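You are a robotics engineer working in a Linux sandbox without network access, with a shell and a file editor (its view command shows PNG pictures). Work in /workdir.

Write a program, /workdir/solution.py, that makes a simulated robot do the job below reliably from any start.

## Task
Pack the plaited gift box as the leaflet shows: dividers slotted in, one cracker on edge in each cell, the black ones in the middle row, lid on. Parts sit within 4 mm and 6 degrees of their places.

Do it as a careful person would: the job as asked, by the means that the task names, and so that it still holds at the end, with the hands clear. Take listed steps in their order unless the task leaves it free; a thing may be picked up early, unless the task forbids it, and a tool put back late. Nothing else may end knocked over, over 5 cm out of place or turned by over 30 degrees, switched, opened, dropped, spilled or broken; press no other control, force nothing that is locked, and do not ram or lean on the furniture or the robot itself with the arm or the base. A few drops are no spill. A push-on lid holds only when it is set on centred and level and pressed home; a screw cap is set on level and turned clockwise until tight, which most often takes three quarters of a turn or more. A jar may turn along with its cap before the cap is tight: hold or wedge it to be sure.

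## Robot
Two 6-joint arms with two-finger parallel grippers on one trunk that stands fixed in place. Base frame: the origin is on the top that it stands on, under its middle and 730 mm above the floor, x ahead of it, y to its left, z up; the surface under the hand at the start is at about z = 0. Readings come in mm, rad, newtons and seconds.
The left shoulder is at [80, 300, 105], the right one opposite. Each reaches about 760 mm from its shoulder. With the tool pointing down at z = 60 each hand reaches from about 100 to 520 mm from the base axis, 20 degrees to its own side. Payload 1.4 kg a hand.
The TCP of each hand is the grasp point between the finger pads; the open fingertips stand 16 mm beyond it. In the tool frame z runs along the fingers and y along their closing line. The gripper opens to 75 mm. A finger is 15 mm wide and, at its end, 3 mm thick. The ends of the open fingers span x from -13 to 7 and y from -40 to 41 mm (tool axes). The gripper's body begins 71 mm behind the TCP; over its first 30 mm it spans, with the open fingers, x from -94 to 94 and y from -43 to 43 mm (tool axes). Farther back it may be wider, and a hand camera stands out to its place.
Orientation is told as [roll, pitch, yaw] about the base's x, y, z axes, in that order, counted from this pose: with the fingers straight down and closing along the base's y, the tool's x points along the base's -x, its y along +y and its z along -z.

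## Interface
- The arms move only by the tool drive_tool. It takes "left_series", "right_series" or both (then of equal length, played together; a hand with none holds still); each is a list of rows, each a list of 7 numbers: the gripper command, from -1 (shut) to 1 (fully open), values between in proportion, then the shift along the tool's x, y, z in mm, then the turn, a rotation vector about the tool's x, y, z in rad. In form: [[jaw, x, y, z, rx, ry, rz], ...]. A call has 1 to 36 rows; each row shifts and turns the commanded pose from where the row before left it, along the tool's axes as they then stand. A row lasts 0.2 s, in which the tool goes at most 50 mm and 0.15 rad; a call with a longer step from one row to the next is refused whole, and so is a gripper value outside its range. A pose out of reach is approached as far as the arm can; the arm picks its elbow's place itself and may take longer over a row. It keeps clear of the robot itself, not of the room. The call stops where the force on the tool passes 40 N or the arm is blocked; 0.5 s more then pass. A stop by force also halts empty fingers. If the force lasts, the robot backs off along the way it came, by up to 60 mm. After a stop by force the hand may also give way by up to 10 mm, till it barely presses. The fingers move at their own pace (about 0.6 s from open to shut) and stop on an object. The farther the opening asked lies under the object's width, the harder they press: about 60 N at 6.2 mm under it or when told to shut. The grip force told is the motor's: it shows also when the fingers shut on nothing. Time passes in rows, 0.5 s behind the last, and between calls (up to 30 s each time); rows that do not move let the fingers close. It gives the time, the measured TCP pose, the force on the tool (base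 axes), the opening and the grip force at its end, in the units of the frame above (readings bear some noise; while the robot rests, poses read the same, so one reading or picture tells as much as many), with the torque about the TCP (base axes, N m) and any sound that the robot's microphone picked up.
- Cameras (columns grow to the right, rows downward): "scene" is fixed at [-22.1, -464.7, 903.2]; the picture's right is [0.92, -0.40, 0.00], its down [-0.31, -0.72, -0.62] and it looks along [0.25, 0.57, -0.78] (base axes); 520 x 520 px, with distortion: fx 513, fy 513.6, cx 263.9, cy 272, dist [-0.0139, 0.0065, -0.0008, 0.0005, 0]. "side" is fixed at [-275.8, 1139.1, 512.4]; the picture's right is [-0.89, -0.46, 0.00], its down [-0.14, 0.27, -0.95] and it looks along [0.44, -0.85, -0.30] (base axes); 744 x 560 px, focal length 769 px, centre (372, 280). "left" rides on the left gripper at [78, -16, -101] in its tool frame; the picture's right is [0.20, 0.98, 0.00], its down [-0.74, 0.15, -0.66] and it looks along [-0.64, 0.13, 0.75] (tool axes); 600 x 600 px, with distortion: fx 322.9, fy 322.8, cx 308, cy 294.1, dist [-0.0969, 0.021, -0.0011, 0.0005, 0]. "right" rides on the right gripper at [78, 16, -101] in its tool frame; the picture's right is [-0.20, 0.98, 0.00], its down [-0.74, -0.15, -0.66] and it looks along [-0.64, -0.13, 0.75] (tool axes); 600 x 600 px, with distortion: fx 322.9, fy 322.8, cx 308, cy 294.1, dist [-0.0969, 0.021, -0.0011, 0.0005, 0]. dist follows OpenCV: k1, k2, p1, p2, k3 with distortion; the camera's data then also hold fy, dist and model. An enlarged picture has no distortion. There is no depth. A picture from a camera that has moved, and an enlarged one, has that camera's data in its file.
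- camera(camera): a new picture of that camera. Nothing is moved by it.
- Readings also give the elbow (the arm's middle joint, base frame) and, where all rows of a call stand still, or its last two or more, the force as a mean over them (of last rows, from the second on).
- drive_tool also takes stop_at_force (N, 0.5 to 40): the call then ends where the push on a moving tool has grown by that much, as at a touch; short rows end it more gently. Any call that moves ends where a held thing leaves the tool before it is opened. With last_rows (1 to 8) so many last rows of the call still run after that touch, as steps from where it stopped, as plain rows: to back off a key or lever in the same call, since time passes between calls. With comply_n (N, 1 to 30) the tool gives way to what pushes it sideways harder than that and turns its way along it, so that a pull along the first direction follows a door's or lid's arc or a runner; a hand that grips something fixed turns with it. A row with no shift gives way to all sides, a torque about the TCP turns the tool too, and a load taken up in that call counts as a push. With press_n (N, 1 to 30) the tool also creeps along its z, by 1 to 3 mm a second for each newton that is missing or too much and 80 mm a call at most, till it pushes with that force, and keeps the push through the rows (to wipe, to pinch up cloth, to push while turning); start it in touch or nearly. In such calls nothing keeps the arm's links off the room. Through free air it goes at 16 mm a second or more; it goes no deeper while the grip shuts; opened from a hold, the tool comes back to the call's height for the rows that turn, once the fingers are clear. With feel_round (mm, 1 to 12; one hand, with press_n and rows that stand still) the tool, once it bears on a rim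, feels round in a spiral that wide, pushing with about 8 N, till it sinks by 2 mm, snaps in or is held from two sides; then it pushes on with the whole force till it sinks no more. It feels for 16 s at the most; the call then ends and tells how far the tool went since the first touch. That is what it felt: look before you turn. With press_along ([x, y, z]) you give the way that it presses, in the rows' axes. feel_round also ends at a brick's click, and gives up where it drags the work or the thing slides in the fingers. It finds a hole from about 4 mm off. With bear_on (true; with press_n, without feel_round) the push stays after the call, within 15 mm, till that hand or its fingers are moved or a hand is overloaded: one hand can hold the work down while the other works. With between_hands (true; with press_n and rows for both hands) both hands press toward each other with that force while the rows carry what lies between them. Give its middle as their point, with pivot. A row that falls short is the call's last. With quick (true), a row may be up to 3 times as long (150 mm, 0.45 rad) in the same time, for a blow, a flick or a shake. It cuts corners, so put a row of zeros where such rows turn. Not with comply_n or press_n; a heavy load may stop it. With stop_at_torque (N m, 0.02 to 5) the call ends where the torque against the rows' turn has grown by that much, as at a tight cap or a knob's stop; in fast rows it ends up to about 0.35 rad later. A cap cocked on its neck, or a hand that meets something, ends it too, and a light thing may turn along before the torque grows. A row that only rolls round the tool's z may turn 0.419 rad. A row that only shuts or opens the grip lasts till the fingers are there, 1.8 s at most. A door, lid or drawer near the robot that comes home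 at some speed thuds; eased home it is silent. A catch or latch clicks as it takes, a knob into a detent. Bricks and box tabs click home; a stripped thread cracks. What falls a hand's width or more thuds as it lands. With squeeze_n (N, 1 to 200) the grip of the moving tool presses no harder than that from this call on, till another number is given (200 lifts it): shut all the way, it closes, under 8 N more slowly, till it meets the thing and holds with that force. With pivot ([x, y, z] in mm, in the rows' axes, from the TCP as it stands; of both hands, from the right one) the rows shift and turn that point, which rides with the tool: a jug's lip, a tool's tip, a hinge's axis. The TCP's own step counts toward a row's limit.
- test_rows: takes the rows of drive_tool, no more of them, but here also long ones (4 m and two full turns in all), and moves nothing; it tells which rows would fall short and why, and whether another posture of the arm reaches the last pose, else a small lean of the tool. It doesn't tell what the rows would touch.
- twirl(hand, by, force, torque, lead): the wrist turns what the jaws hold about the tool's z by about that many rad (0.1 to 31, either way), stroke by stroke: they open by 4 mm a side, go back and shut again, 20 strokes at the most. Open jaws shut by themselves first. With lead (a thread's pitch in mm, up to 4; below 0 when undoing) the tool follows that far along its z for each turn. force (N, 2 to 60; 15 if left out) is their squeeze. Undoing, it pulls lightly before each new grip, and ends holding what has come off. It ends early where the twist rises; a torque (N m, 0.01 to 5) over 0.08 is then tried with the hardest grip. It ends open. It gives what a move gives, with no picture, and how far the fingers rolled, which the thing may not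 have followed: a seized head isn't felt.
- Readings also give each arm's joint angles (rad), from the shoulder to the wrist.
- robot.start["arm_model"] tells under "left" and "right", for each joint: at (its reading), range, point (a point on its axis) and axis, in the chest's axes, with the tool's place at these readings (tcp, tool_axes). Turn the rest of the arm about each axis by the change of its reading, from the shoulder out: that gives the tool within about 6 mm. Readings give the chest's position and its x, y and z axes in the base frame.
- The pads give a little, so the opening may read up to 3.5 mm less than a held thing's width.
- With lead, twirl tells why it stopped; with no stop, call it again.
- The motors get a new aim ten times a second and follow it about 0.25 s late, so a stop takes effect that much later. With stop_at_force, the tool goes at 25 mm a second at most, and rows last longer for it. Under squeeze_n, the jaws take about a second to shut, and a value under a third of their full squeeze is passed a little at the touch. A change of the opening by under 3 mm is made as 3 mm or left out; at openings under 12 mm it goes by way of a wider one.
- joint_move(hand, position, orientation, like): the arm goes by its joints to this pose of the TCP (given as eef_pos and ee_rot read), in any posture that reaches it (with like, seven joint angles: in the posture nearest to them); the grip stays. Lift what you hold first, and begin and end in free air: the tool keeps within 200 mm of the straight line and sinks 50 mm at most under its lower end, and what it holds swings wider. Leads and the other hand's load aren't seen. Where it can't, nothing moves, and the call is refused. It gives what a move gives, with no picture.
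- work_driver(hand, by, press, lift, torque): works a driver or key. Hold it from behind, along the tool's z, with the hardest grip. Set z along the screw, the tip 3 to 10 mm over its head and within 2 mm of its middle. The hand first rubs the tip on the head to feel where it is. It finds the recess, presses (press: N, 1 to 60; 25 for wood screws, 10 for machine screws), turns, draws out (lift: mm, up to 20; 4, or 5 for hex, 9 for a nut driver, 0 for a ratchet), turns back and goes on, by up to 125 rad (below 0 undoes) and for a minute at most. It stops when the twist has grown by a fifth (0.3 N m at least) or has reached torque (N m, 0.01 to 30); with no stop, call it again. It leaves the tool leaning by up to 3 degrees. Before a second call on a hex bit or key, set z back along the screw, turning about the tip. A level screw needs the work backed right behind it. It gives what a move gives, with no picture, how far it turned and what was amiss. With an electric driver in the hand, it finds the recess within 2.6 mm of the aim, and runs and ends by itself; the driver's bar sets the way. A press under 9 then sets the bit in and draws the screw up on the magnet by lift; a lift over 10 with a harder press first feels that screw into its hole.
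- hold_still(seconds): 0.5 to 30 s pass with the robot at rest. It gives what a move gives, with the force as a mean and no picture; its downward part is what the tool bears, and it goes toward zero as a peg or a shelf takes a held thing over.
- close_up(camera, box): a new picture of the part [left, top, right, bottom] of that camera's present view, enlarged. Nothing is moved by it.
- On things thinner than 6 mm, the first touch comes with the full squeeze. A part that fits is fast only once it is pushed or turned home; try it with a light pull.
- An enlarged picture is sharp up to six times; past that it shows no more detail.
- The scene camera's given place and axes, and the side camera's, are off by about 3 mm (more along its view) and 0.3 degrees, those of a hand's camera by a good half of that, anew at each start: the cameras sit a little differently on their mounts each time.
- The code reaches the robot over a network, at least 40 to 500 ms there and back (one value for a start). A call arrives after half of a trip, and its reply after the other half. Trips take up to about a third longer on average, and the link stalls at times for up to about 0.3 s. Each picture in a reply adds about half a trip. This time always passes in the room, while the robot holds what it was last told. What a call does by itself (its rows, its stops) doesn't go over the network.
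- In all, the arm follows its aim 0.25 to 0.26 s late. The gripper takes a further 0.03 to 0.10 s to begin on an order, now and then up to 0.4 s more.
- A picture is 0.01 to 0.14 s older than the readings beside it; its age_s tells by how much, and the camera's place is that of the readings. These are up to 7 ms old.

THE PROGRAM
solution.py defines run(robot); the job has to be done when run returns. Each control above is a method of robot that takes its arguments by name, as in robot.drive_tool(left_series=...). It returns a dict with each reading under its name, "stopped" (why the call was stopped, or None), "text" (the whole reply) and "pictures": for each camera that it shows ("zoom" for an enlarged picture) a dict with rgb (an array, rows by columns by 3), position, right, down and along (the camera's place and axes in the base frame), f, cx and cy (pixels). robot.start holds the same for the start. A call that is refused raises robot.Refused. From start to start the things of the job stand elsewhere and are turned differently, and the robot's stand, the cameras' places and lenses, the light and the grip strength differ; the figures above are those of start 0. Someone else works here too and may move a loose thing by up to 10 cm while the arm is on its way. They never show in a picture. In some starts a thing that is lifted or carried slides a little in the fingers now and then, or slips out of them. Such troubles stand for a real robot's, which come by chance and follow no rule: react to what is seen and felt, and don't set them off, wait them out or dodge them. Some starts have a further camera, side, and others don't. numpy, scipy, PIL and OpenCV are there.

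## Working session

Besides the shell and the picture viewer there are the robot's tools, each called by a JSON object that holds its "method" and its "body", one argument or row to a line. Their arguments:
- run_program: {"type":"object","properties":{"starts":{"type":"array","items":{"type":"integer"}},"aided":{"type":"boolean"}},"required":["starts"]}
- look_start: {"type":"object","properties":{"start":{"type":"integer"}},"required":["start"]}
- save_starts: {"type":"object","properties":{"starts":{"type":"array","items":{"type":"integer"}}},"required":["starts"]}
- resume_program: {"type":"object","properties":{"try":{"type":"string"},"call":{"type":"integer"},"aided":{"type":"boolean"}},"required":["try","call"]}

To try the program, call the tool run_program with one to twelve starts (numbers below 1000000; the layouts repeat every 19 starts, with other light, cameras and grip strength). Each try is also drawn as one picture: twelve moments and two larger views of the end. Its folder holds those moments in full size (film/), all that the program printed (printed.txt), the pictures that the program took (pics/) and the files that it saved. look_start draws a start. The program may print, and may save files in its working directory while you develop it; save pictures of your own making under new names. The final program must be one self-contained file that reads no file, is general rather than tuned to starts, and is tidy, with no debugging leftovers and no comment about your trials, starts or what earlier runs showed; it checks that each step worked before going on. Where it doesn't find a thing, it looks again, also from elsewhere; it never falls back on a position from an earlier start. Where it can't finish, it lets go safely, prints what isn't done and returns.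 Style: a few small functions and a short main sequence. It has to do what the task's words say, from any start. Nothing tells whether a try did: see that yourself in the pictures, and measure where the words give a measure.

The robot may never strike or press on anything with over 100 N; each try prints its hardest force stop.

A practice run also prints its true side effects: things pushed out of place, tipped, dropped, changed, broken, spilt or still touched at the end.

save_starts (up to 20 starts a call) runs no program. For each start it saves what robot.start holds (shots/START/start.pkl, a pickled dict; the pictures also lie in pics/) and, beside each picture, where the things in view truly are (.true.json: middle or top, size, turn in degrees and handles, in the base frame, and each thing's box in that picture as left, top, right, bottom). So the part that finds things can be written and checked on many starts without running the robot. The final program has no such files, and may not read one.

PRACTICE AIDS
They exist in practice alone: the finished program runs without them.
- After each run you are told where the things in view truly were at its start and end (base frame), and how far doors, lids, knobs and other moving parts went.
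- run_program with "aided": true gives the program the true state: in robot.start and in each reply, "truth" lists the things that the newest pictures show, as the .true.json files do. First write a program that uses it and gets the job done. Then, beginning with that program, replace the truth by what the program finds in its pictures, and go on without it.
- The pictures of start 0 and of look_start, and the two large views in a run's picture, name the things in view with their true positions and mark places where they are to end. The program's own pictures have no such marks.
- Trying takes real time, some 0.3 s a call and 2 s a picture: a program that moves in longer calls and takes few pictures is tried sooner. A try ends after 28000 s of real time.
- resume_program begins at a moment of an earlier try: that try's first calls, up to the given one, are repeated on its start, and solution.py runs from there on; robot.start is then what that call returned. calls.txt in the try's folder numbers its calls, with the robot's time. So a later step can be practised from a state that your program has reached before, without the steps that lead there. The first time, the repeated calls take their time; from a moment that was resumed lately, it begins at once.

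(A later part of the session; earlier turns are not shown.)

```bash
cd /workdir/dev; wc -l p*.py; cat build.sh; cat p1_geom.py p2_models.py
```

```text
   97 p1_geom.py
  196 p2_models.py
  252 p3_vision.py
  243 p4_arm.py
  173 p5_plan.py
  424 p6_job.py
    3 patch1.py
 1388 total
#!/bin/bash
cd /workdir/dev
if [ "$1" = clean ]; then cat p1_geom.py p2_models.py p3_vision.py p4_arm.py p5_plan.py p6_job.py | grep -v '^ *note(\|^ *scene_shot(' > ../solution.py
else cat p1_geom.py p2_models.py p3_vision.py p4_arm.py p5_plan.py dbg.py p6_job.py "$@" > ../solution.py; fi
python3 -m py_compile ../solution.py && wc -l ../solution.py
"""Packs the plaited gift box: long dividers, short divider, black, yellow and pink crackers, lid.

Every thing has a small model of coloured convex parts. The scene camera finds the things; the hand
camera fits the same models before each grip and while a part is lowered, because the arm's own
readings are too rough for the slots. Lengths are in mm, angles in rad, poses are 4 x 4 matrices.
"""
import collections
import contextlib
import functools
import itertools

import cv2
import numpy as np
from scipy.ndimage import gaussian_filter1d
from scipy.spatial import ConvexHull
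from scipy.spatial.transform import Rotation

inv = np.linalg.inv
norm = np.linalg.norm


class Hopeless(Exception):
    """The job cannot be finished."""


class Trouble(Exception):
    """A step did not work out, but may do so at another attempt."""


class Lost(Trouble):
    """The thing given as its argument is not where it was last seen."""

    def __str__(self):
        return f'the {self.args[0].name} is not where it was'


class Slipped(Trouble):
    """The part has left the fingers, at the spot given as its argument."""

    def __str__(self):
        return 'it slips out of the fingers'


# ---------------------------------------------------------------- poses

def frame(shift=(0, 0, 0), turn=(0, 0, 0)):
    pose = np.eye(4)
    pose[:3, :3] = cv2.Rodrigues(np.array(turn, float))[0]
    pose[:3, 3] = shift
    return pose


def upright(shift, yaw):
    return frame(shift, (0, 0, yaw))


def above(pose, height):
    return frame((0, 0, height)) @ pose


def turn_of(pose):
    return Rotation.from_matrix(pose[:3, :3]).as_rotvec()


def yaw_of(pose):
    return np.arctan2(pose[1, 0], pose[0, 0])


def levelled(pose, height=0.0):
    return upright((*pose[:2, 3], height), yaw_of(pose))


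def mapped(pose, points):
    return np.asarray(points, float) @ pose[:3, :3].T + pose[:3, 3]


def gap(pose, other, points):
    """How far these points of a thing at pose lie from those at the other pose, at most."""
    return norm(mapped(pose, points) - mapped(other, points), axis=1).max()


def frames(shifts, turns):
    poses = np.tile(np.eye(4), (len(shifts), 1, 1))
    poses[:, :3, 3], poses[:, :3, :3] = shifts, turns.as_matrix()
    return poses


def scatter(spot, reach, count):
    """Poses turned anyhow, within reach of a spot."""
    random = np.random.default_rng(0)
    return frames(spot + random.uniform(-1, 1, (count, 3)) * reach, Rotation.random(count, random))


BOTH_WAYS = (np.eye(4), upright((0, 0, 0), np.pi))
DOWN, NOWHERE = frame(turn=(0, np.pi, 0)), frame((0, 0, 5000))


# ---------------------------------------------------------------- models of the things

# Colours are log(red / green), log(green / blue) and a quarter of log(green).
COLOUR = {name: np.array(value) for name, value in dict(
    table=(0.25, 0.22, 1.12), straw=(0.14, 0.42, 1.28), red=(0.85, 0.20, 1.02), cream=(0.05, 0.11, 1.30),
    brown=(0.42, 0.45, 1.18), oak=(0.30, 0.36, 1.13), black=(0.35, 0.03, 0.95), yellow=(0.15, 0.55, 1.30),
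    pink=(0.50, 0.12, 1.25), grey=(0.02, 0.0, 1.03), dark=(0.25, 0.22, 0.9), shade=(0.30, 0.30, 0.85)).items()}
MIX = np.float32([[1, 0, 0], [-1, 1, 0.25], [0, -1, 0]])

# How a part looks, in evened colours and grain: the mean and the spread.
LOOKS = {'black': ((0.40, 0.14, -0.45, -0.10), (0.055, 0.075, 0.10, 0.06)),
         'yellow': ((0.31, 0.73, -0.04, -0.105), (0.075, 0.10, 0.115, 0.045)),
         'pink': ((0.75, 0.26, -0.12, -0.11), (0.14, 0.065, 0.115, 0.04)),
         'long': ((0.18, 0.31, 0.03, -0.225), (0.065, 0.10, 0.17, 0.075)),
         'short': ((0.50, 0.43, -0.28, -0.2), (0.045, 0.065, 0.10, 0.05)),
         'lid': ((0.38, 0.53, -0.04, -0.16), (0.17, 0.09, 0.16, 0.045))}


def faces(hull):
    return np.unique(hull.equations.round(5) + 0.0, axis=0).astype(np.float32)


def skin(hull, count):
    """Points spread evenly over a hull, and their normals."""
    facets = hull.points[hull.simplices]
    areas = norm(np.cross(facets[:, 1] - facets[:, 0], facets[:, 2] - facets[:, 0]), axis=1)
    shares = (np.arange(int(count))[:, None] * (0.8192, 0.6710, 0.5497) + 0.5) % 1
    index = np.searchsorted(np.cumsum(areas) / areas.sum(), shares[:, 0])
    a, b = np.sqrt(shares[:, 1:2]), shares[:, 2:]
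    return (1 - a) * facets[index, 0] + a * (1 - b) * facets[index, 1] + a * b * facets[index, 2], hull.equations[index, :3]


class Shape:
    """Convex parts with their colours, points along their edges and round their red tiles, and a cloud all over them."""

    def __init__(self, parts, tiles=()):
        self.corners = np.vstack([corners for corners, _ in parts])
        self.middle = (self.corners.min(0) + self.corners.max(0)) / 2
        self.parts, edges, skins = [], [], []
        for corners, colour in parts:
            hull = ConvexHull(corners)
            planes = hull.equations
            self.parts.append((faces(hull), COLOUR[colour]))
            skins.append(skin(hull, hull.area / 50)[0])
            edges += [(*corners[np.intersect1d(hull.simplices[i], hull.simplices[j])], np.zeros(3))
                      for i, row in enumerate(hull.neighbors) for j in row
                      if j > i and planes[i, :3] @ planes[j, :3] < 0.99]
        edges += [(tile[i - 1], tile[i], (tile[i - 2] - tile[i - 1]) / 2) for tile in tiles for i in range(4)]
        marks = []
        for a, b, inward in edges:
            count = max(3, int(norm(b - a) / 3))
            marks += [(a + (b - a) * (i + 0.5) / count, (b - a) / norm(b - a), inward) for i in range(count)]
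        self.points, self.tangents, self.inward = np.array(marks).transpose(1, 0, 2)
        self.cloud = np.vstack([self.points[::2], *skins])


class Thing:
    """A thing at its present pose. Its holder is what it stands in, or the thing itself."""

    def __init__(self, name, shape, pose):
        self.name, self.shape, self.pose, self.holder = name, shape, pose, self

    def corners(self):
        return mapped(self.pose, self.shape.corners)

    def middle(self):
        return mapped(self.pose, self.shape.middle)


def cuboid(x, y, z):
    return np.array(list(itertools.product(x, y, z)), float)


def slab(a, b, z):
    return cuboid((-a, a), (-b, b), z)


def walls(a, b, thick, z):
    return [wall for s in (-1, 1) for wall in (cuboid((-a, a), (s * b, s * (b - thick)), z),
                                               cuboid((s * a, s * (a - thick)), (-b, b), z))]


def plate(outline, half=1.5):
    return np.array([(x, y, z) for x, z in outline for y in (-half, half)], float)


def painted(colour, solids):
    return [(solid, colour) for solid in solids]


def red_tiles(corner, across, up, columns, rows, phase=1):
    """The whole red tiles of a twill panel: the third strip from each side; on walls only the level ones."""
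    spans = [(i, j, 2, 1) for j in (2, rows - 3) for i in range(columns - 1) if (i - j) % 4 == phase]
    if rows > 8:
        spans = [span for span in spans if 2 < span[0] < columns - 4]
        spans += [(i, j, 1, 2) for i in (2, columns - 3) for j in range(3, rows - 4) if (i - j + 1) % 4 == phase]
    steps = np.array([np.divide(across, columns), np.divide(up, rows)])
    return [corner + np.array([(i, j), (i + w, j), (i + w, j + h), (i, j + h)]) @ steps for i, j, w, h in spans]


def wall_tiles(a, b, thick, z, columns, inside=False):
    """Red tiles on the outer or the inner faces of four walls."""
    x, y, up = (thick - a, thick - b, z[1] - z[0]) if inside else (a, b, z[1] - z[0])
    return [tile for s in (-1, 1) for tile in
            red_tiles((-a * s, -y * s, z[0]), (2 * a * s, 0, 0), (0, 0, up), columns[0], 8)
            + red_tiles((-x * s, (b - thick) * s, z[0]), (0, 2 * (thick - b) * s, 0), (0, 0, up), columns[1], 8)]


TABLE_MIDDLE, TABLE_REACH, EASELS = np.array([305, 0, 30]), np.array([245, 750, 30]), 550
FLOOR, LEDGE, RIM, RADIUS = 9.5, 41.0, 58.0, 33.5
JIG = Shape(painted('oak', [slab(104.5, 76, (0, 6))] + [stop * (s, s, 1) for s in (-1, 1) for stop in (
    cuboid((-59, 59), (56, 75.5), (6, 18)), cuboid((84, 103), (-39.5, 39.5), (6, 18)))]))
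BOX = Shape(painted('straw', walls(83, 55, 4, (6, RIM)) + walls(88, 60, 5, (LEDGE - 6, LEDGE)) + [slab(82, 54, (6, FLOOR))]),
            red_tiles((-83, -55, FLOOR), (166, 0, 0), (0, 110, 0), 28, 18, phase=3)
            + wall_tiles(83.25, 55.25, 4.25, (FLOOR, 57.3), (28, 17)) + wall_tiles(83, 55, 4, (FLOOR, 57.3), (28, 17), inside=True))
LID = Shape(painted('straw', [slab(87, 59, (0, 47)), slab(38.5, 8, (59, 71))]
                    + [cuboid((22 * s, 34 * s), (-6, 6), (47, 59)) for s in (-1, 1)]),
            red_tiles((-87, -59, 47.25), (174, 0, 0), (0, 118, 0), 29, 20) + wall_tiles(87.25, 59.25, 3.25, (-0.5, 43.5), (29, 19)))
LONG = Shape(painted('cream', [plate([(2, 0), (75, 0), (78, 3), (78, 41), (75, 44), (5, 44), (2, 40)]) * (s, 1, 1)
                               for s in (-1, 1)] + [slab(2, 1.5, (0, 22))]))
SHORT = Shape(painted('brown', [plate([(-50, 22), (50, 22), (50, 41), (47, 44), (-47, 44), (-50, 41)]),
                                slab(15.5, 1.5, (0, 22))]
                      + [plate([(19.5, 0), (47, 0), (50, 3), (50, 22), (19.5, 22)]) * (s, 1, 1) for s in (-1, 1)]))
BLOCK = Shape(painted('oak', [cuboid((-50, 50), y, (0, 16.2)) * (1, s, 1) for y in ((2, 36), (40, 55)) for s in (-1, 1)])
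              + painted('shade', [slab(49, 2, (0, 14)) + (0, y, 0) for y in (-38, 0, 38)]))
STAND = Shape(painted('straw', walls(39.8, 72, 3.9, (0, 34.3)) + [slab(39, 70, (0, 5))]
                      + [slab(39, 1.5, (0, 34.3)) + (0, y, 0) for y in (-42, -14, 14, 42)]))
CIRCLE = np.array([(np.cos(a), np.sin(a)) for a in np.arange(0.5, 12) * np.pi / 6])
CRACKER = {colour: Shape([(np.vstack([plate(33 * CIRCLE, 6), plate(29 * CIRCLE, 10.5)]), colour)]) for colour in ('black', 'yellow', 'pink')}
DIVIDERS = ('long', 'short')

# What is sought on the table: how many of it, and the ways in which it may be filled.
SOUGHT = {
    'block': (1, [[('block', BLOCK, 0, 0), ('short', SHORT, -38, 5), ('long', LONG, 0, 5), ('long', LONG, 38, 5)]]),
    'stand': (2, [[('stand', STAND, 0, 0)] + [(colour, CRACKER[colour], y, 5 + RADIUS) for colour, y in zip(CRACKER, places)]
                  for places in ((-56, 0, 56), (0, 56, -56), (-56, 56, 0))]),
    'box': (1, [[('box', BOX, 0, 0), ('jig', JIG, 0, 0)]]),
    'lid': (1, [[('lid', LID, 0, 0)]])}

ACROSS = upright((0, 0, FLOOR), np.pi / 2)
# The leaflet's steps: a part's name and its place in the box, whose y points away from the robot.
STEPS = ([('long', frame((0, y, FLOOR))) for y in (17.5, -17.5)] + [('short', ACROSS)]
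         + [(colour, frame((x, y, FLOOR + RADIUS))) for colour, y in (('black', 0), ('yellow', 35), ('pink', -35))
            for x in (-40.25, 40.25)] + [('lid', frame((0, 0, LEDGE)))])

# The places in which a holder keeps a part upright.
SEATS = ([('stand', name, frame((0, y, 5 + RADIUS))) for name in CRACKER for y in range(-56, 57, 28)]
         + [('block', name, frame((0, y, 5))) for name in DIVIDERS for y in (-38, 0, 38)]
         + [('box', other, place) for name, place in STEPS for other in (CRACKER if name in CRACKER else [name])])

# The ways in which a part comes to rest on the table.
RESTS = {'lid': [np.eye(4)], **dict.fromkeys(DIVIDERS, [frame((0, 0, 1.5), (np.pi / 2, 0, 0)), np.eye(4)]),
         **dict.fromkeys(CRACKER, [frame((0, 0, 11.5), (np.pi / 2, 0, 0)), frame((0, 0, RADIUS))])}

# A grip, in the part's axes: the hand's pose, its way back, the part's width there, the opening on the way in,
# whether the part can be packed so, and its merit.
Grip = collections.namedtuple('Grip', 'pose back width opening packs merit')


def grips(spots, width, tilts=(-0.3, 0, 0.3), packs=False, merit=0):
    """Grips with the fingertips at these poses, whose y is the closing line and whose z is the way back."""
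    return [Grip(way @ spot @ frame(turn=(0, -tilt, 0)) @ DOWN @ frame((1.5, 0, -16)), (way @ spot)[:3, 2], width,
                 min(width + slack, 75), packs, merit + slack / 30 - abs(tilt - 0.2 * packs))
            for way in BOTH_WAYS for spot in spots for tilt in tilts for slack in (20, 11.5)]


def either_end(x, y, z, turn):
    return [frame((end * x, y, z), turn) @ way for end in (-1, 1) for way in BOTH_WAYS]


def divider_grips(x, z, tilt, half):
    """By the faces from above; else by the edges, or by the faces from below or from an end."""
    return (grips([frame((x, 0, z))], 3, np.arange(-0.1, tilt + 0.01, 0.05), packs=True)
            + grips(either_end(half * 0.72, 5.5, 22, (np.pi / 2, 0, 0)), 44)
            + grips(either_end(half * 0.7, 0, 17, (0, np.pi, 0)), 3)
            + grips([frame((half - 18, 0, 22), (0, np.pi / 2, 0)) @ way for way in BOTH_WAYS], 3))


# How a part is handled: its grips, the opening at which it is let go, the height over its place at which it begins
# to enter, and the turns that leave it the same.
Handling = collections.namedtuple('Handling', 'grips release entry spins', defaults=[[np.eye(4)]])
HANDLING = {'long': Handling(divider_grips(-8, 27, 0.5, 78), 13, 49), 'short': Handling(divider_grips(0, 33, 0.35, 50), 13, 48),
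            'lid': Handling(grips([frame((0, 0, 55))], 16, np.arange(-0.1, 0.61, 0.05), packs=True)
                            + grips([frame((0, 57.5, 20), (0, np.pi, 0)) @ way for way in BOTH_WAYS], 3), 30, RIM - LEDGE),
            **dict.fromkeys(CRACKER, Handling(grips([frame((0, 0, 17))], 23, np.arange(-0.35, 0.61, 0.05), packs=True)
                                              + grips([frame((0, 0, 22))], 23, np.arange(-0.3, 0.61, 0.1), packs=True, merit=-0.4)
                                              + grips([frame((0, 9, 0), (np.pi / 2, 0, 0))], 68), 27, 44,
                                              [frame(turn=(0, turn, 0)) for turn in np.arange(12) * np.pi / 6]))}

# The lid goes on with one corner first: its height, how far it stands out at that corner, and its share of the slant.
LID_WAY = [(height, 1.5, 1) for height in (52, 45, 39, 34, 29, 25, 22)] + [
    (20.5, 0.3, 1), (19, -0.5, 1), (15, -0.5, 1), (11, -0.3, 0.6), (8, 0, 0.2), (5, 0, 0)]
# Where a part is tried again, along and across its place, when it does not go in.
OFFSETS = [(0, 0), (0, 0), (2, 0), (-2, 0), (1, 1.5), (-1, -1.5), (-1, 1.5), (1, -1.5), (3.5, 0), (-3.5, 0)]
```

```bash
cd /workdir/dev; cat p3_vision.py
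```

```text
# ---------------------------------------------------------------- seeing

def camera_pose(picture):
    pose = frame(picture['position'])
    pose[:3, :3] = Rotation.from_matrix(np.c_[picture['right'], picture['down'], picture['along']]).as_matrix()
    return pose


class View:
    """A picture in the colours of COLOUR, its camera, and a mask of what the robot hides."""

    def __init__(self, picture):
        self.pose = camera_pose(picture)
        self.lens = np.array([[picture['f'], 0, picture['cx'] - 0.5],
                              [0, picture.get('fy', picture['f']), picture['cy'] - 0.5], [0, 0, 1]])
        logs = np.log(cv2.GaussianBlur(picture['rgb'].astype(np.float32), (0, 0), 0.7) + 6)
        self.colours = logs @ MIX
        self.clear = np.ones(logs.shape[:2], np.uint8)

    def pixels(self, points):
        seen = (points - self.pose[:3, 3]) @ (self.pose[:3, :3] @ self.lens.T)
        return seen[..., :2] / np.maximum(seen[..., 2:], 1.0)

    def rays(self, pixels):
        return np.c_[pixels, np.ones(len(pixels))] @ inv(self.lens).T @ self.pose[:3, :3].T

    def hide(self, solids):
        for corners in solids:
            if mapped(inv(self.pose), corners)[:, 2].max() > 0:
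                cv2.fillConvexPoly(self.clear, cv2.convexHull(self.pixels(corners).clip(-9e3, 9e3).astype(np.int32)), 0)

    def shows(self, pixels):
        return pick(self.clear, pixels, cv2.INTER_NEAREST, cv2.BORDER_CONSTANT) > 0


def pick(image, pixels, blend=cv2.INTER_LINEAR, border=cv2.BORDER_REPLICATE):
    grid = pixels.astype(np.float32).reshape(len(pixels), -1, 2)
    return cv2.remap(image, grid, None, blend, borderMode=border).reshape(pixels.shape[:-1] + image.shape[2:])


def cast(view, things, pixels):
    """Depth and colour that the models give at these pixels."""
    rays = view.rays(pixels)
    depth = np.full(len(rays), np.inf, np.float32)
    colour = np.tile(COLOUR['table'], (len(rays), 1))
    for thing in things:
        axes = thing.pose[:3, :3]
        eye, local = (view.pose[:3, 3] - thing.pose[:3, 3]) @ axes, (rays @ axes).T.astype(np.float32)
        for planes, paint in thing.shape.parts:
            slope = planes[:, :3] @ local + np.float32(1e-9)
            cross = -(planes[:, :3] @ eye + planes[:, 3]).astype(np.float32)[:, None] / slope
            entries = np.where(slope < 0, cross, 0)
            entry = entries.max(0)
            hit = np.flatnonzero((entry > 0) & (entry < np.where(slope > 0, cross, np.inf).min(0)) & (entry < depth))
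            depth[hit], colour[hit] = entry[hit], paint
            colour[hit, 2] += 0.1 * (planes[entries[:, hit].argmax(0), :3] @ axes[2] - 1)
    return depth, colour


def visible_edges(view, group, others):
    """Edge points of the group that should show: place, pixel, tangent, normal and the colour step across."""
    points = np.vstack([mapped(thing.pose, thing.shape.points) for thing in group])
    tangents = np.vstack([thing.shape.tangents @ thing.pose[:3, :3].T for thing in group])
    inward = np.vstack([thing.shape.inward @ thing.pose[:3, :3].T for thing in group])
    pixels, things = view.pixels(points), [*group, *others]
    keep = view.shows(pixels)
    keep[keep] = cast(view, things, pixels[keep])[0] > (points[keep] - view.pose[:3, 3]) @ view.pose[:3, 2] - 1
    points, pixels, inward = points[keep], pixels[keep], inward[keep]
    along = view.pixels(points + tangents[keep]) - pixels
    normal = along[:, ::-1] * (1, -1) / (norm(along, axis=1, keepdims=True) + 1e-9)
    step = cast(view, things, pixels + 1.2 * normal)[1] - cast(view, things, pixels - 1.2 * normal)[1]
    side = ((view.pixels(points + inward) - pixels) * normal).sum(1, keepdims=True)
    step = np.where(inward.any(1, keepdims=True), np.sign(side) * (abs(side) > 1) * (COLOUR['red'] - COLOUR['straw']), step)
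    keep = norm(step, axis=1) > 0.05
    return points[keep], pixels[keep], along[keep], normal[keep], step[keep]


def edge_profiles(view, pixels, along, normal, step, reach):
    """Across each edge point: offsets, the size of the expected colour step there, and how like it that is."""
    offsets = np.arange(-reach - 1, reach + 1.1, 0.5)
    line = pixels[:, None] + normal[:, None] * offsets[:, None]
    colours = sum(pick(view.colours, line + shift * along[:, None]) for shift in (-0.7, 0, 0.7)) / 3
    change, size = colours[:, 4:] - colours[:, :-4], norm(step, axis=1, keepdims=True)
    strength = np.einsum('nkc,nc->nk', change, step / size).clip(0)
    likeness = np.tanh(2 * strength / np.maximum(size, 0.15)) * strength ** 2 / ((change ** 2).sum(2) + 1e-5)
    return offsets[2:-2], strength, likeness * view.shows(line[:, 2:-2])


def search_edges(offsets, likeness, gain, done, blurs):
    """The best of many small pose changes, each drawn toward the edges near it."""
    rows, squares = np.arange(len(gain)), np.einsum('ni,nj->nij', gain, gain).reshape(-1, 36)
    trials = np.random.default_rng(0).normal(size=(2000, 6)) * 0.8
    for blur, count in zip(blurs, (50, 20, 8)):
        mass = gaussian_filter1d(likeness, 2 * blur, axis=1, mode='constant') + 1e-6
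        middle = gaussian_filter1d(likeness * offsets, 2 * blur, axis=1, mode='constant') / mass
        for _ in range(12):
            index = np.rint((trials @ gain.T - offsets[0]) * 2).astype(int).clip(0, len(offsets) - 1)
            index = index[np.argsort(-mass[rows, index].sum(1))[:count]]
            weight, hold = mass[rows, index] / mass[rows, index].mean(1, keepdims=True), 4 * blur ** 2
            trials = np.linalg.solve((weight @ squares).reshape(-1, 6, 6) + hold * np.eye(6),
                                     ((weight * middle[rows, index]) @ gain - hold * done)[..., None])[..., 0]
    return trials[0]


def settle_edges(offsets, strength, likeness, gain, done):
    """The pose change that lays the edge points on the nearest peaks, by robust least squares."""
    before, here, after = strength[:, :-2], strength[:, 1:-1], strength[:, 2:]
    peak = (here >= after) & (here > before)
    places = offsets[1:-1] + 0.25 * peak * (after - before) / np.maximum(2 * here - after - before, 1e-6)
    change, rows = np.zeros(6), np.arange(len(gain))
    for width in np.repeat(np.geomspace(offsets[-1] / 2, 0.7, 4), 3):
        weights = (likeness[:, 1:-1] * peak / (1 + ((places - (gain @ change)[:, None]) / width) ** 2)) ** 2
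        best = weights.argmax(1)
        weighted = gain * weights[rows, best, None]
        change = np.linalg.solve(weighted.T @ gain + np.eye(6), places[rows, best] @ weighted - done)
    return change


def moved(group, motion):
    return [Thing(thing.name, thing.shape, motion @ thing.pose) for thing in group]


def fit(view, group, others, pivot, spread, tries=1, blur=1.5):
    """Lays the group's edges on the picture. Returns the motion that does so and a score from 0 to 1.

    spread is how far the group may be off, as shifts and turns along the axes of pivot.
    """
    def motion(amount):
        return pivot @ frame(*(amount * spread).reshape(2, 3)) @ inv(pivot)

    def refine(done):
        for stage in range(4):
            now = motion(done)
            points, pixels, along, normal, step = visible_edges(view, moved(group, now), others)
            if len(points) < 12:
                return 0.0, done
            gain = np.array([((view.pixels(mapped(motion(done + nudge) @ inv(now), points)) - pixels) * normal).sum(1)
                             for nudge in 0.01 * np.eye(6)]).T / 0.01
            reach = round(np.clip(2.5 * np.percentile(norm(gain, axis=1), 80), 6, 90) if stage == 0 else blur * (5 - stage))
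            offsets, strength, likeness = edge_profiles(view, pixels, along, normal, step, reach)
            weight = np.minimum(norm(step, axis=1, keepdims=True) / 0.25, 1)
            likeness = likeness * weight
            change = (search_edges(offsets, likeness, gain, done, blur * np.array([3.3, 2, 1])) if stage == 0
                      else settle_edges(offsets, strength, likeness, gain, done))
            done = done + change
        return (likeness * (abs(offsets - (gain @ change)[:, None]) <= blur / 2)).max(1).sum() / weight.sum(), done

    starts = np.random.default_rng(1).normal(size=(tries, 6)) * 0.7 * np.sign(np.arange(tries))[:, None]
    score, done = max(map(refine, starts), key=lambda result: result[0] - 0.001 * result[1] @ result[1])
    return motion(done), score


def resemblance(view, soft, group, others=(), shifts=np.zeros((1, 3))):
    """For each shift of the group, how like its colours the softened picture is there, from -1 to 1."""
    outline = view.pixels(np.vstack([thing.corners() for thing in group]))
    middle, half = (outline.max(0) + outline.min(0)) / 2, np.ptp(outline, axis=0) * 0.55
    pixels = middle + half * ((np.arange(220)[:, None] * (0.7549, 0.5698) + 0.5) % 1 * 2 - 1)
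    rays, eye = view.rays(pixels), view.pose[:3, 3]
    depth, colour = cast(view, [*group, *others], pixels)
    points = eye + rays * np.minimum(depth, eye[2] / np.maximum(-rays[:, 2], 0.1))[:, None]
    spots = view.pixels(points + shifts[:, None])
    shown = view.shows(spots)[..., None].astype(np.float32)
    seen, model = (shown * (values - (shown * values).sum(1, keepdims=True) / (shown.sum(1, keepdims=True) + 1e-3))
                   for values in (pick(soft, spots), colour.astype(np.float32)))
    return 2 * (seen * model).sum((1, 2)) / ((seen ** 2 + model ** 2 + 0.05 * (1 - shown)).sum((1, 2)) + 1e-3)


def scan(view, group, centres, others=()):
    """Seeks an upright group within 100 mm of the centres. Returns its likeliest places as (score, group)."""
    distance = norm(np.mean(centres, axis=0) - view.pose[:3, 3])
    soft = cv2.GaussianBlur(view.colours, (0, 0), 3.5 * view.lens[0, 0] / distance)
    shifts, guesses, tried, found = cuboid(np.arange(-96, 97, 12), np.arange(-96, 97, 12), [0]), [], [], []
    for centre, yaw in itertools.product(centres, np.arange(24) * np.pi / 12):
        pose = upright(centre, yaw)
        scores = resemblance(view, soft, moved(group, pose @ inv(group[0].pose)), shifts=shifts)
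        guesses.append((scores.max(), frame(shifts[scores.argmax()]) @ pose))
    for _, pose in sorted(guesses, key=lambda guess: -guess[0]):
        if len(tried) < 16 and all(norm((pose - other)[:2] * (60, 60, 0, 1)) > 35 for other in tried):
            tried.append(pose)
            guess = moved(group, pose @ inv(group[0].pose))
            motion, score = fit(view, guess, others, pose, np.array([8, 8, 1, 0.004, 0.004, 0.14]), tries=2)
            guess = moved(guess, levelled(motion @ pose) @ inv(pose))
            found.append((score + resemblance(view, soft, guess, others)[0] / 4, guess))
    return found


def evened(colours):
    """Colours with the cameras' bleaching of bright places undone."""
    return np.log(-np.log(1 - np.exp(colours @ inv(MIX)).clip(1, 258) / 266)) @ MIX


def likelihood(seen, mean, spread):
    return -5 * np.log1p((((seen - mean) / spread) ** 2).sum(-1) / 6) - np.log(spread).sum(-1)


def evidence(view, part, others):
    """At half size: how much each pixel speaks for a part and against the other things, and the depth of those."""
    light = view.colours[..., 2]
    grain = cv2.medianBlur(cv2.GaussianBlur(abs(light - cv2.GaussianBlur(light, (0, 0), 3)), (0, 0), 2), 5)
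    seen = np.dstack([evened(cv2.GaussianBlur(view.colours, (0, 0), 1.5)), np.log(9 * grain + 0.05) / 10])[::2, ::2]
    pixels = 2.0 * np.indices(seen.shape[:2])[::-1].reshape(2, -1).T
    depth, known, rays = (values.reshape(seen.shape[:2] + (-1,)) for values in (*cast(view, others, pixels), view.rays(pixels)))
    ground = view.pose[:3, 3] + rays * np.minimum(depth, view.pose[2, 3] / np.maximum(-rays[..., 2:], 0.01))
    valid = (view.clear[::2, ::2] > 0) & (abs(ground - TABLE_MIDDLE) < TABLE_REACH)[..., :2].all(2)
    surfaces, rest = (known @ (100, 10, 20)).round(), np.full(valid.shape, 2.3)
    if valid.any():
        seen[..., :3] -= np.median((seen[..., :3] - evened(known))[valid], axis=0)
    guessed = cast(view, [part], pixels)[0].reshape(valid.shape) < depth[..., 0]
    look, spread = np.array(LOOKS[part.name])
    if (guessed & valid).sum() > 50:
        look = look + (np.median(seen[guessed & valid], axis=0) - look).clip(-spread, spread)
    own = likelihood(seen, look, spread)
    bare = valid & (cv2.dilate(np.uint8(guessed), np.ones((3, 3))) == 0)
    for surface in np.unique(surfaces[bare]):
        samples, near = seen[bare & (surfaces == surface)], cv2.dilate(np.uint8(surfaces == surface), np.ones((5, 5))) > 0
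        mean = np.median(samples, axis=0)
        spread = np.hypot(1.48 * np.median(abs(samples - mean), axis=0), 0.03)
        rest[near] = np.maximum(rest[near], likelihood(seen[near], mean, spread))
    return view, np.float32(np.dstack([valid * np.tanh((own - rest) / 2), np.minimum(depth, 9e3)]))


def coverage(view, clue, spots, normals, seeds):
    """For each set of points on a hull, how much of the evidence they cover: about -1 to 1 if they are as far off as their seed."""
    rays = spots - view.pose[:3, 3]
    like, behind = pick(clue, view.pixels(spots) / 2, border=cv2.BORDER_CONSTANT).transpose(2, 0, 1)
    area = (-(normals * rays).sum(2)).clip(0) / norm(rays, axis=2) ** 3 * ((seeds - view.pose)[:, None, :3, 3] ** 2).sum(2)
    return 4 * (like * area * (rays @ view.pose[:3, 2] < behind + 4)).mean(1)


def hunt(clues, shape, seeds, spread, obstacles=()):
    """The pose near one of the seeds at which a shape's outline fits the evidence best, and a score.

    The rows of spread are the shifts and turns by which it may be off. It has to rest on the table or the obstacles.
    """
    hull, random = ConvexHull(shape.corners - shape.middle), np.random.default_rng(0)
    (points, normals), planes = skin(hull, 2000), faces(hull)
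    seeds, amounts = np.array(seeds) @ frame(shape.middle), np.zeros((len(seeds), 6))
    for keep, step, count in np.geomspace((min(60 + len(seeds) / 50, 600), 1, 30), (15, 0.05, 2000), 16):
        poses = seeds @ frames((amounts @ spread)[:, :3], Rotation.from_rotvec((amounts @ spread)[:, 3:]))
        lowest = (poses[:, 2, :3] @ hull.points.T).min(1)
        poses[:, 2, 3] = np.maximum(poses[:, 2, 3], -lowest - 1)
        axes, places = poses[:, :3, :3], poses[:, None, :3, 3]
        spots, facing = (vectors[:int(count)] @ axes.transpose(0, 2, 1) for vectors in (points, normals))
        scores = np.mean([coverage(*clue, spots + places, facing, seeds) for clue in clues], axis=0) - 0.0005 * (amounts ** 2).sum(1)
        if len(obstacles) and len(poses) < 2000:
            room = np.array([(planes[:, :3] @ local.T + planes[:, 3:]).max(0) for local in np.float32((obstacles - places) @ axes)])
            scores -= 0.003 * (-room - 0.5).clip(0, 4).sum(1) + 0.01 * (np.minimum(room.min(1), poses[:, 2, 3] + lowest) - 2).clip(0)
        best = np.repeat(np.resize(np.argsort(-scores)[:int(keep)], int(keep)), 8)
        seeds, amounts = seeds[best], amounts[best] + random.normal(size=(len(best), 6)) * step * (np.arange(len(best)) % 8 / 5)[:, None]
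    return poses[best[0]] @ frame(-shape.middle), scores[best[0]]
```

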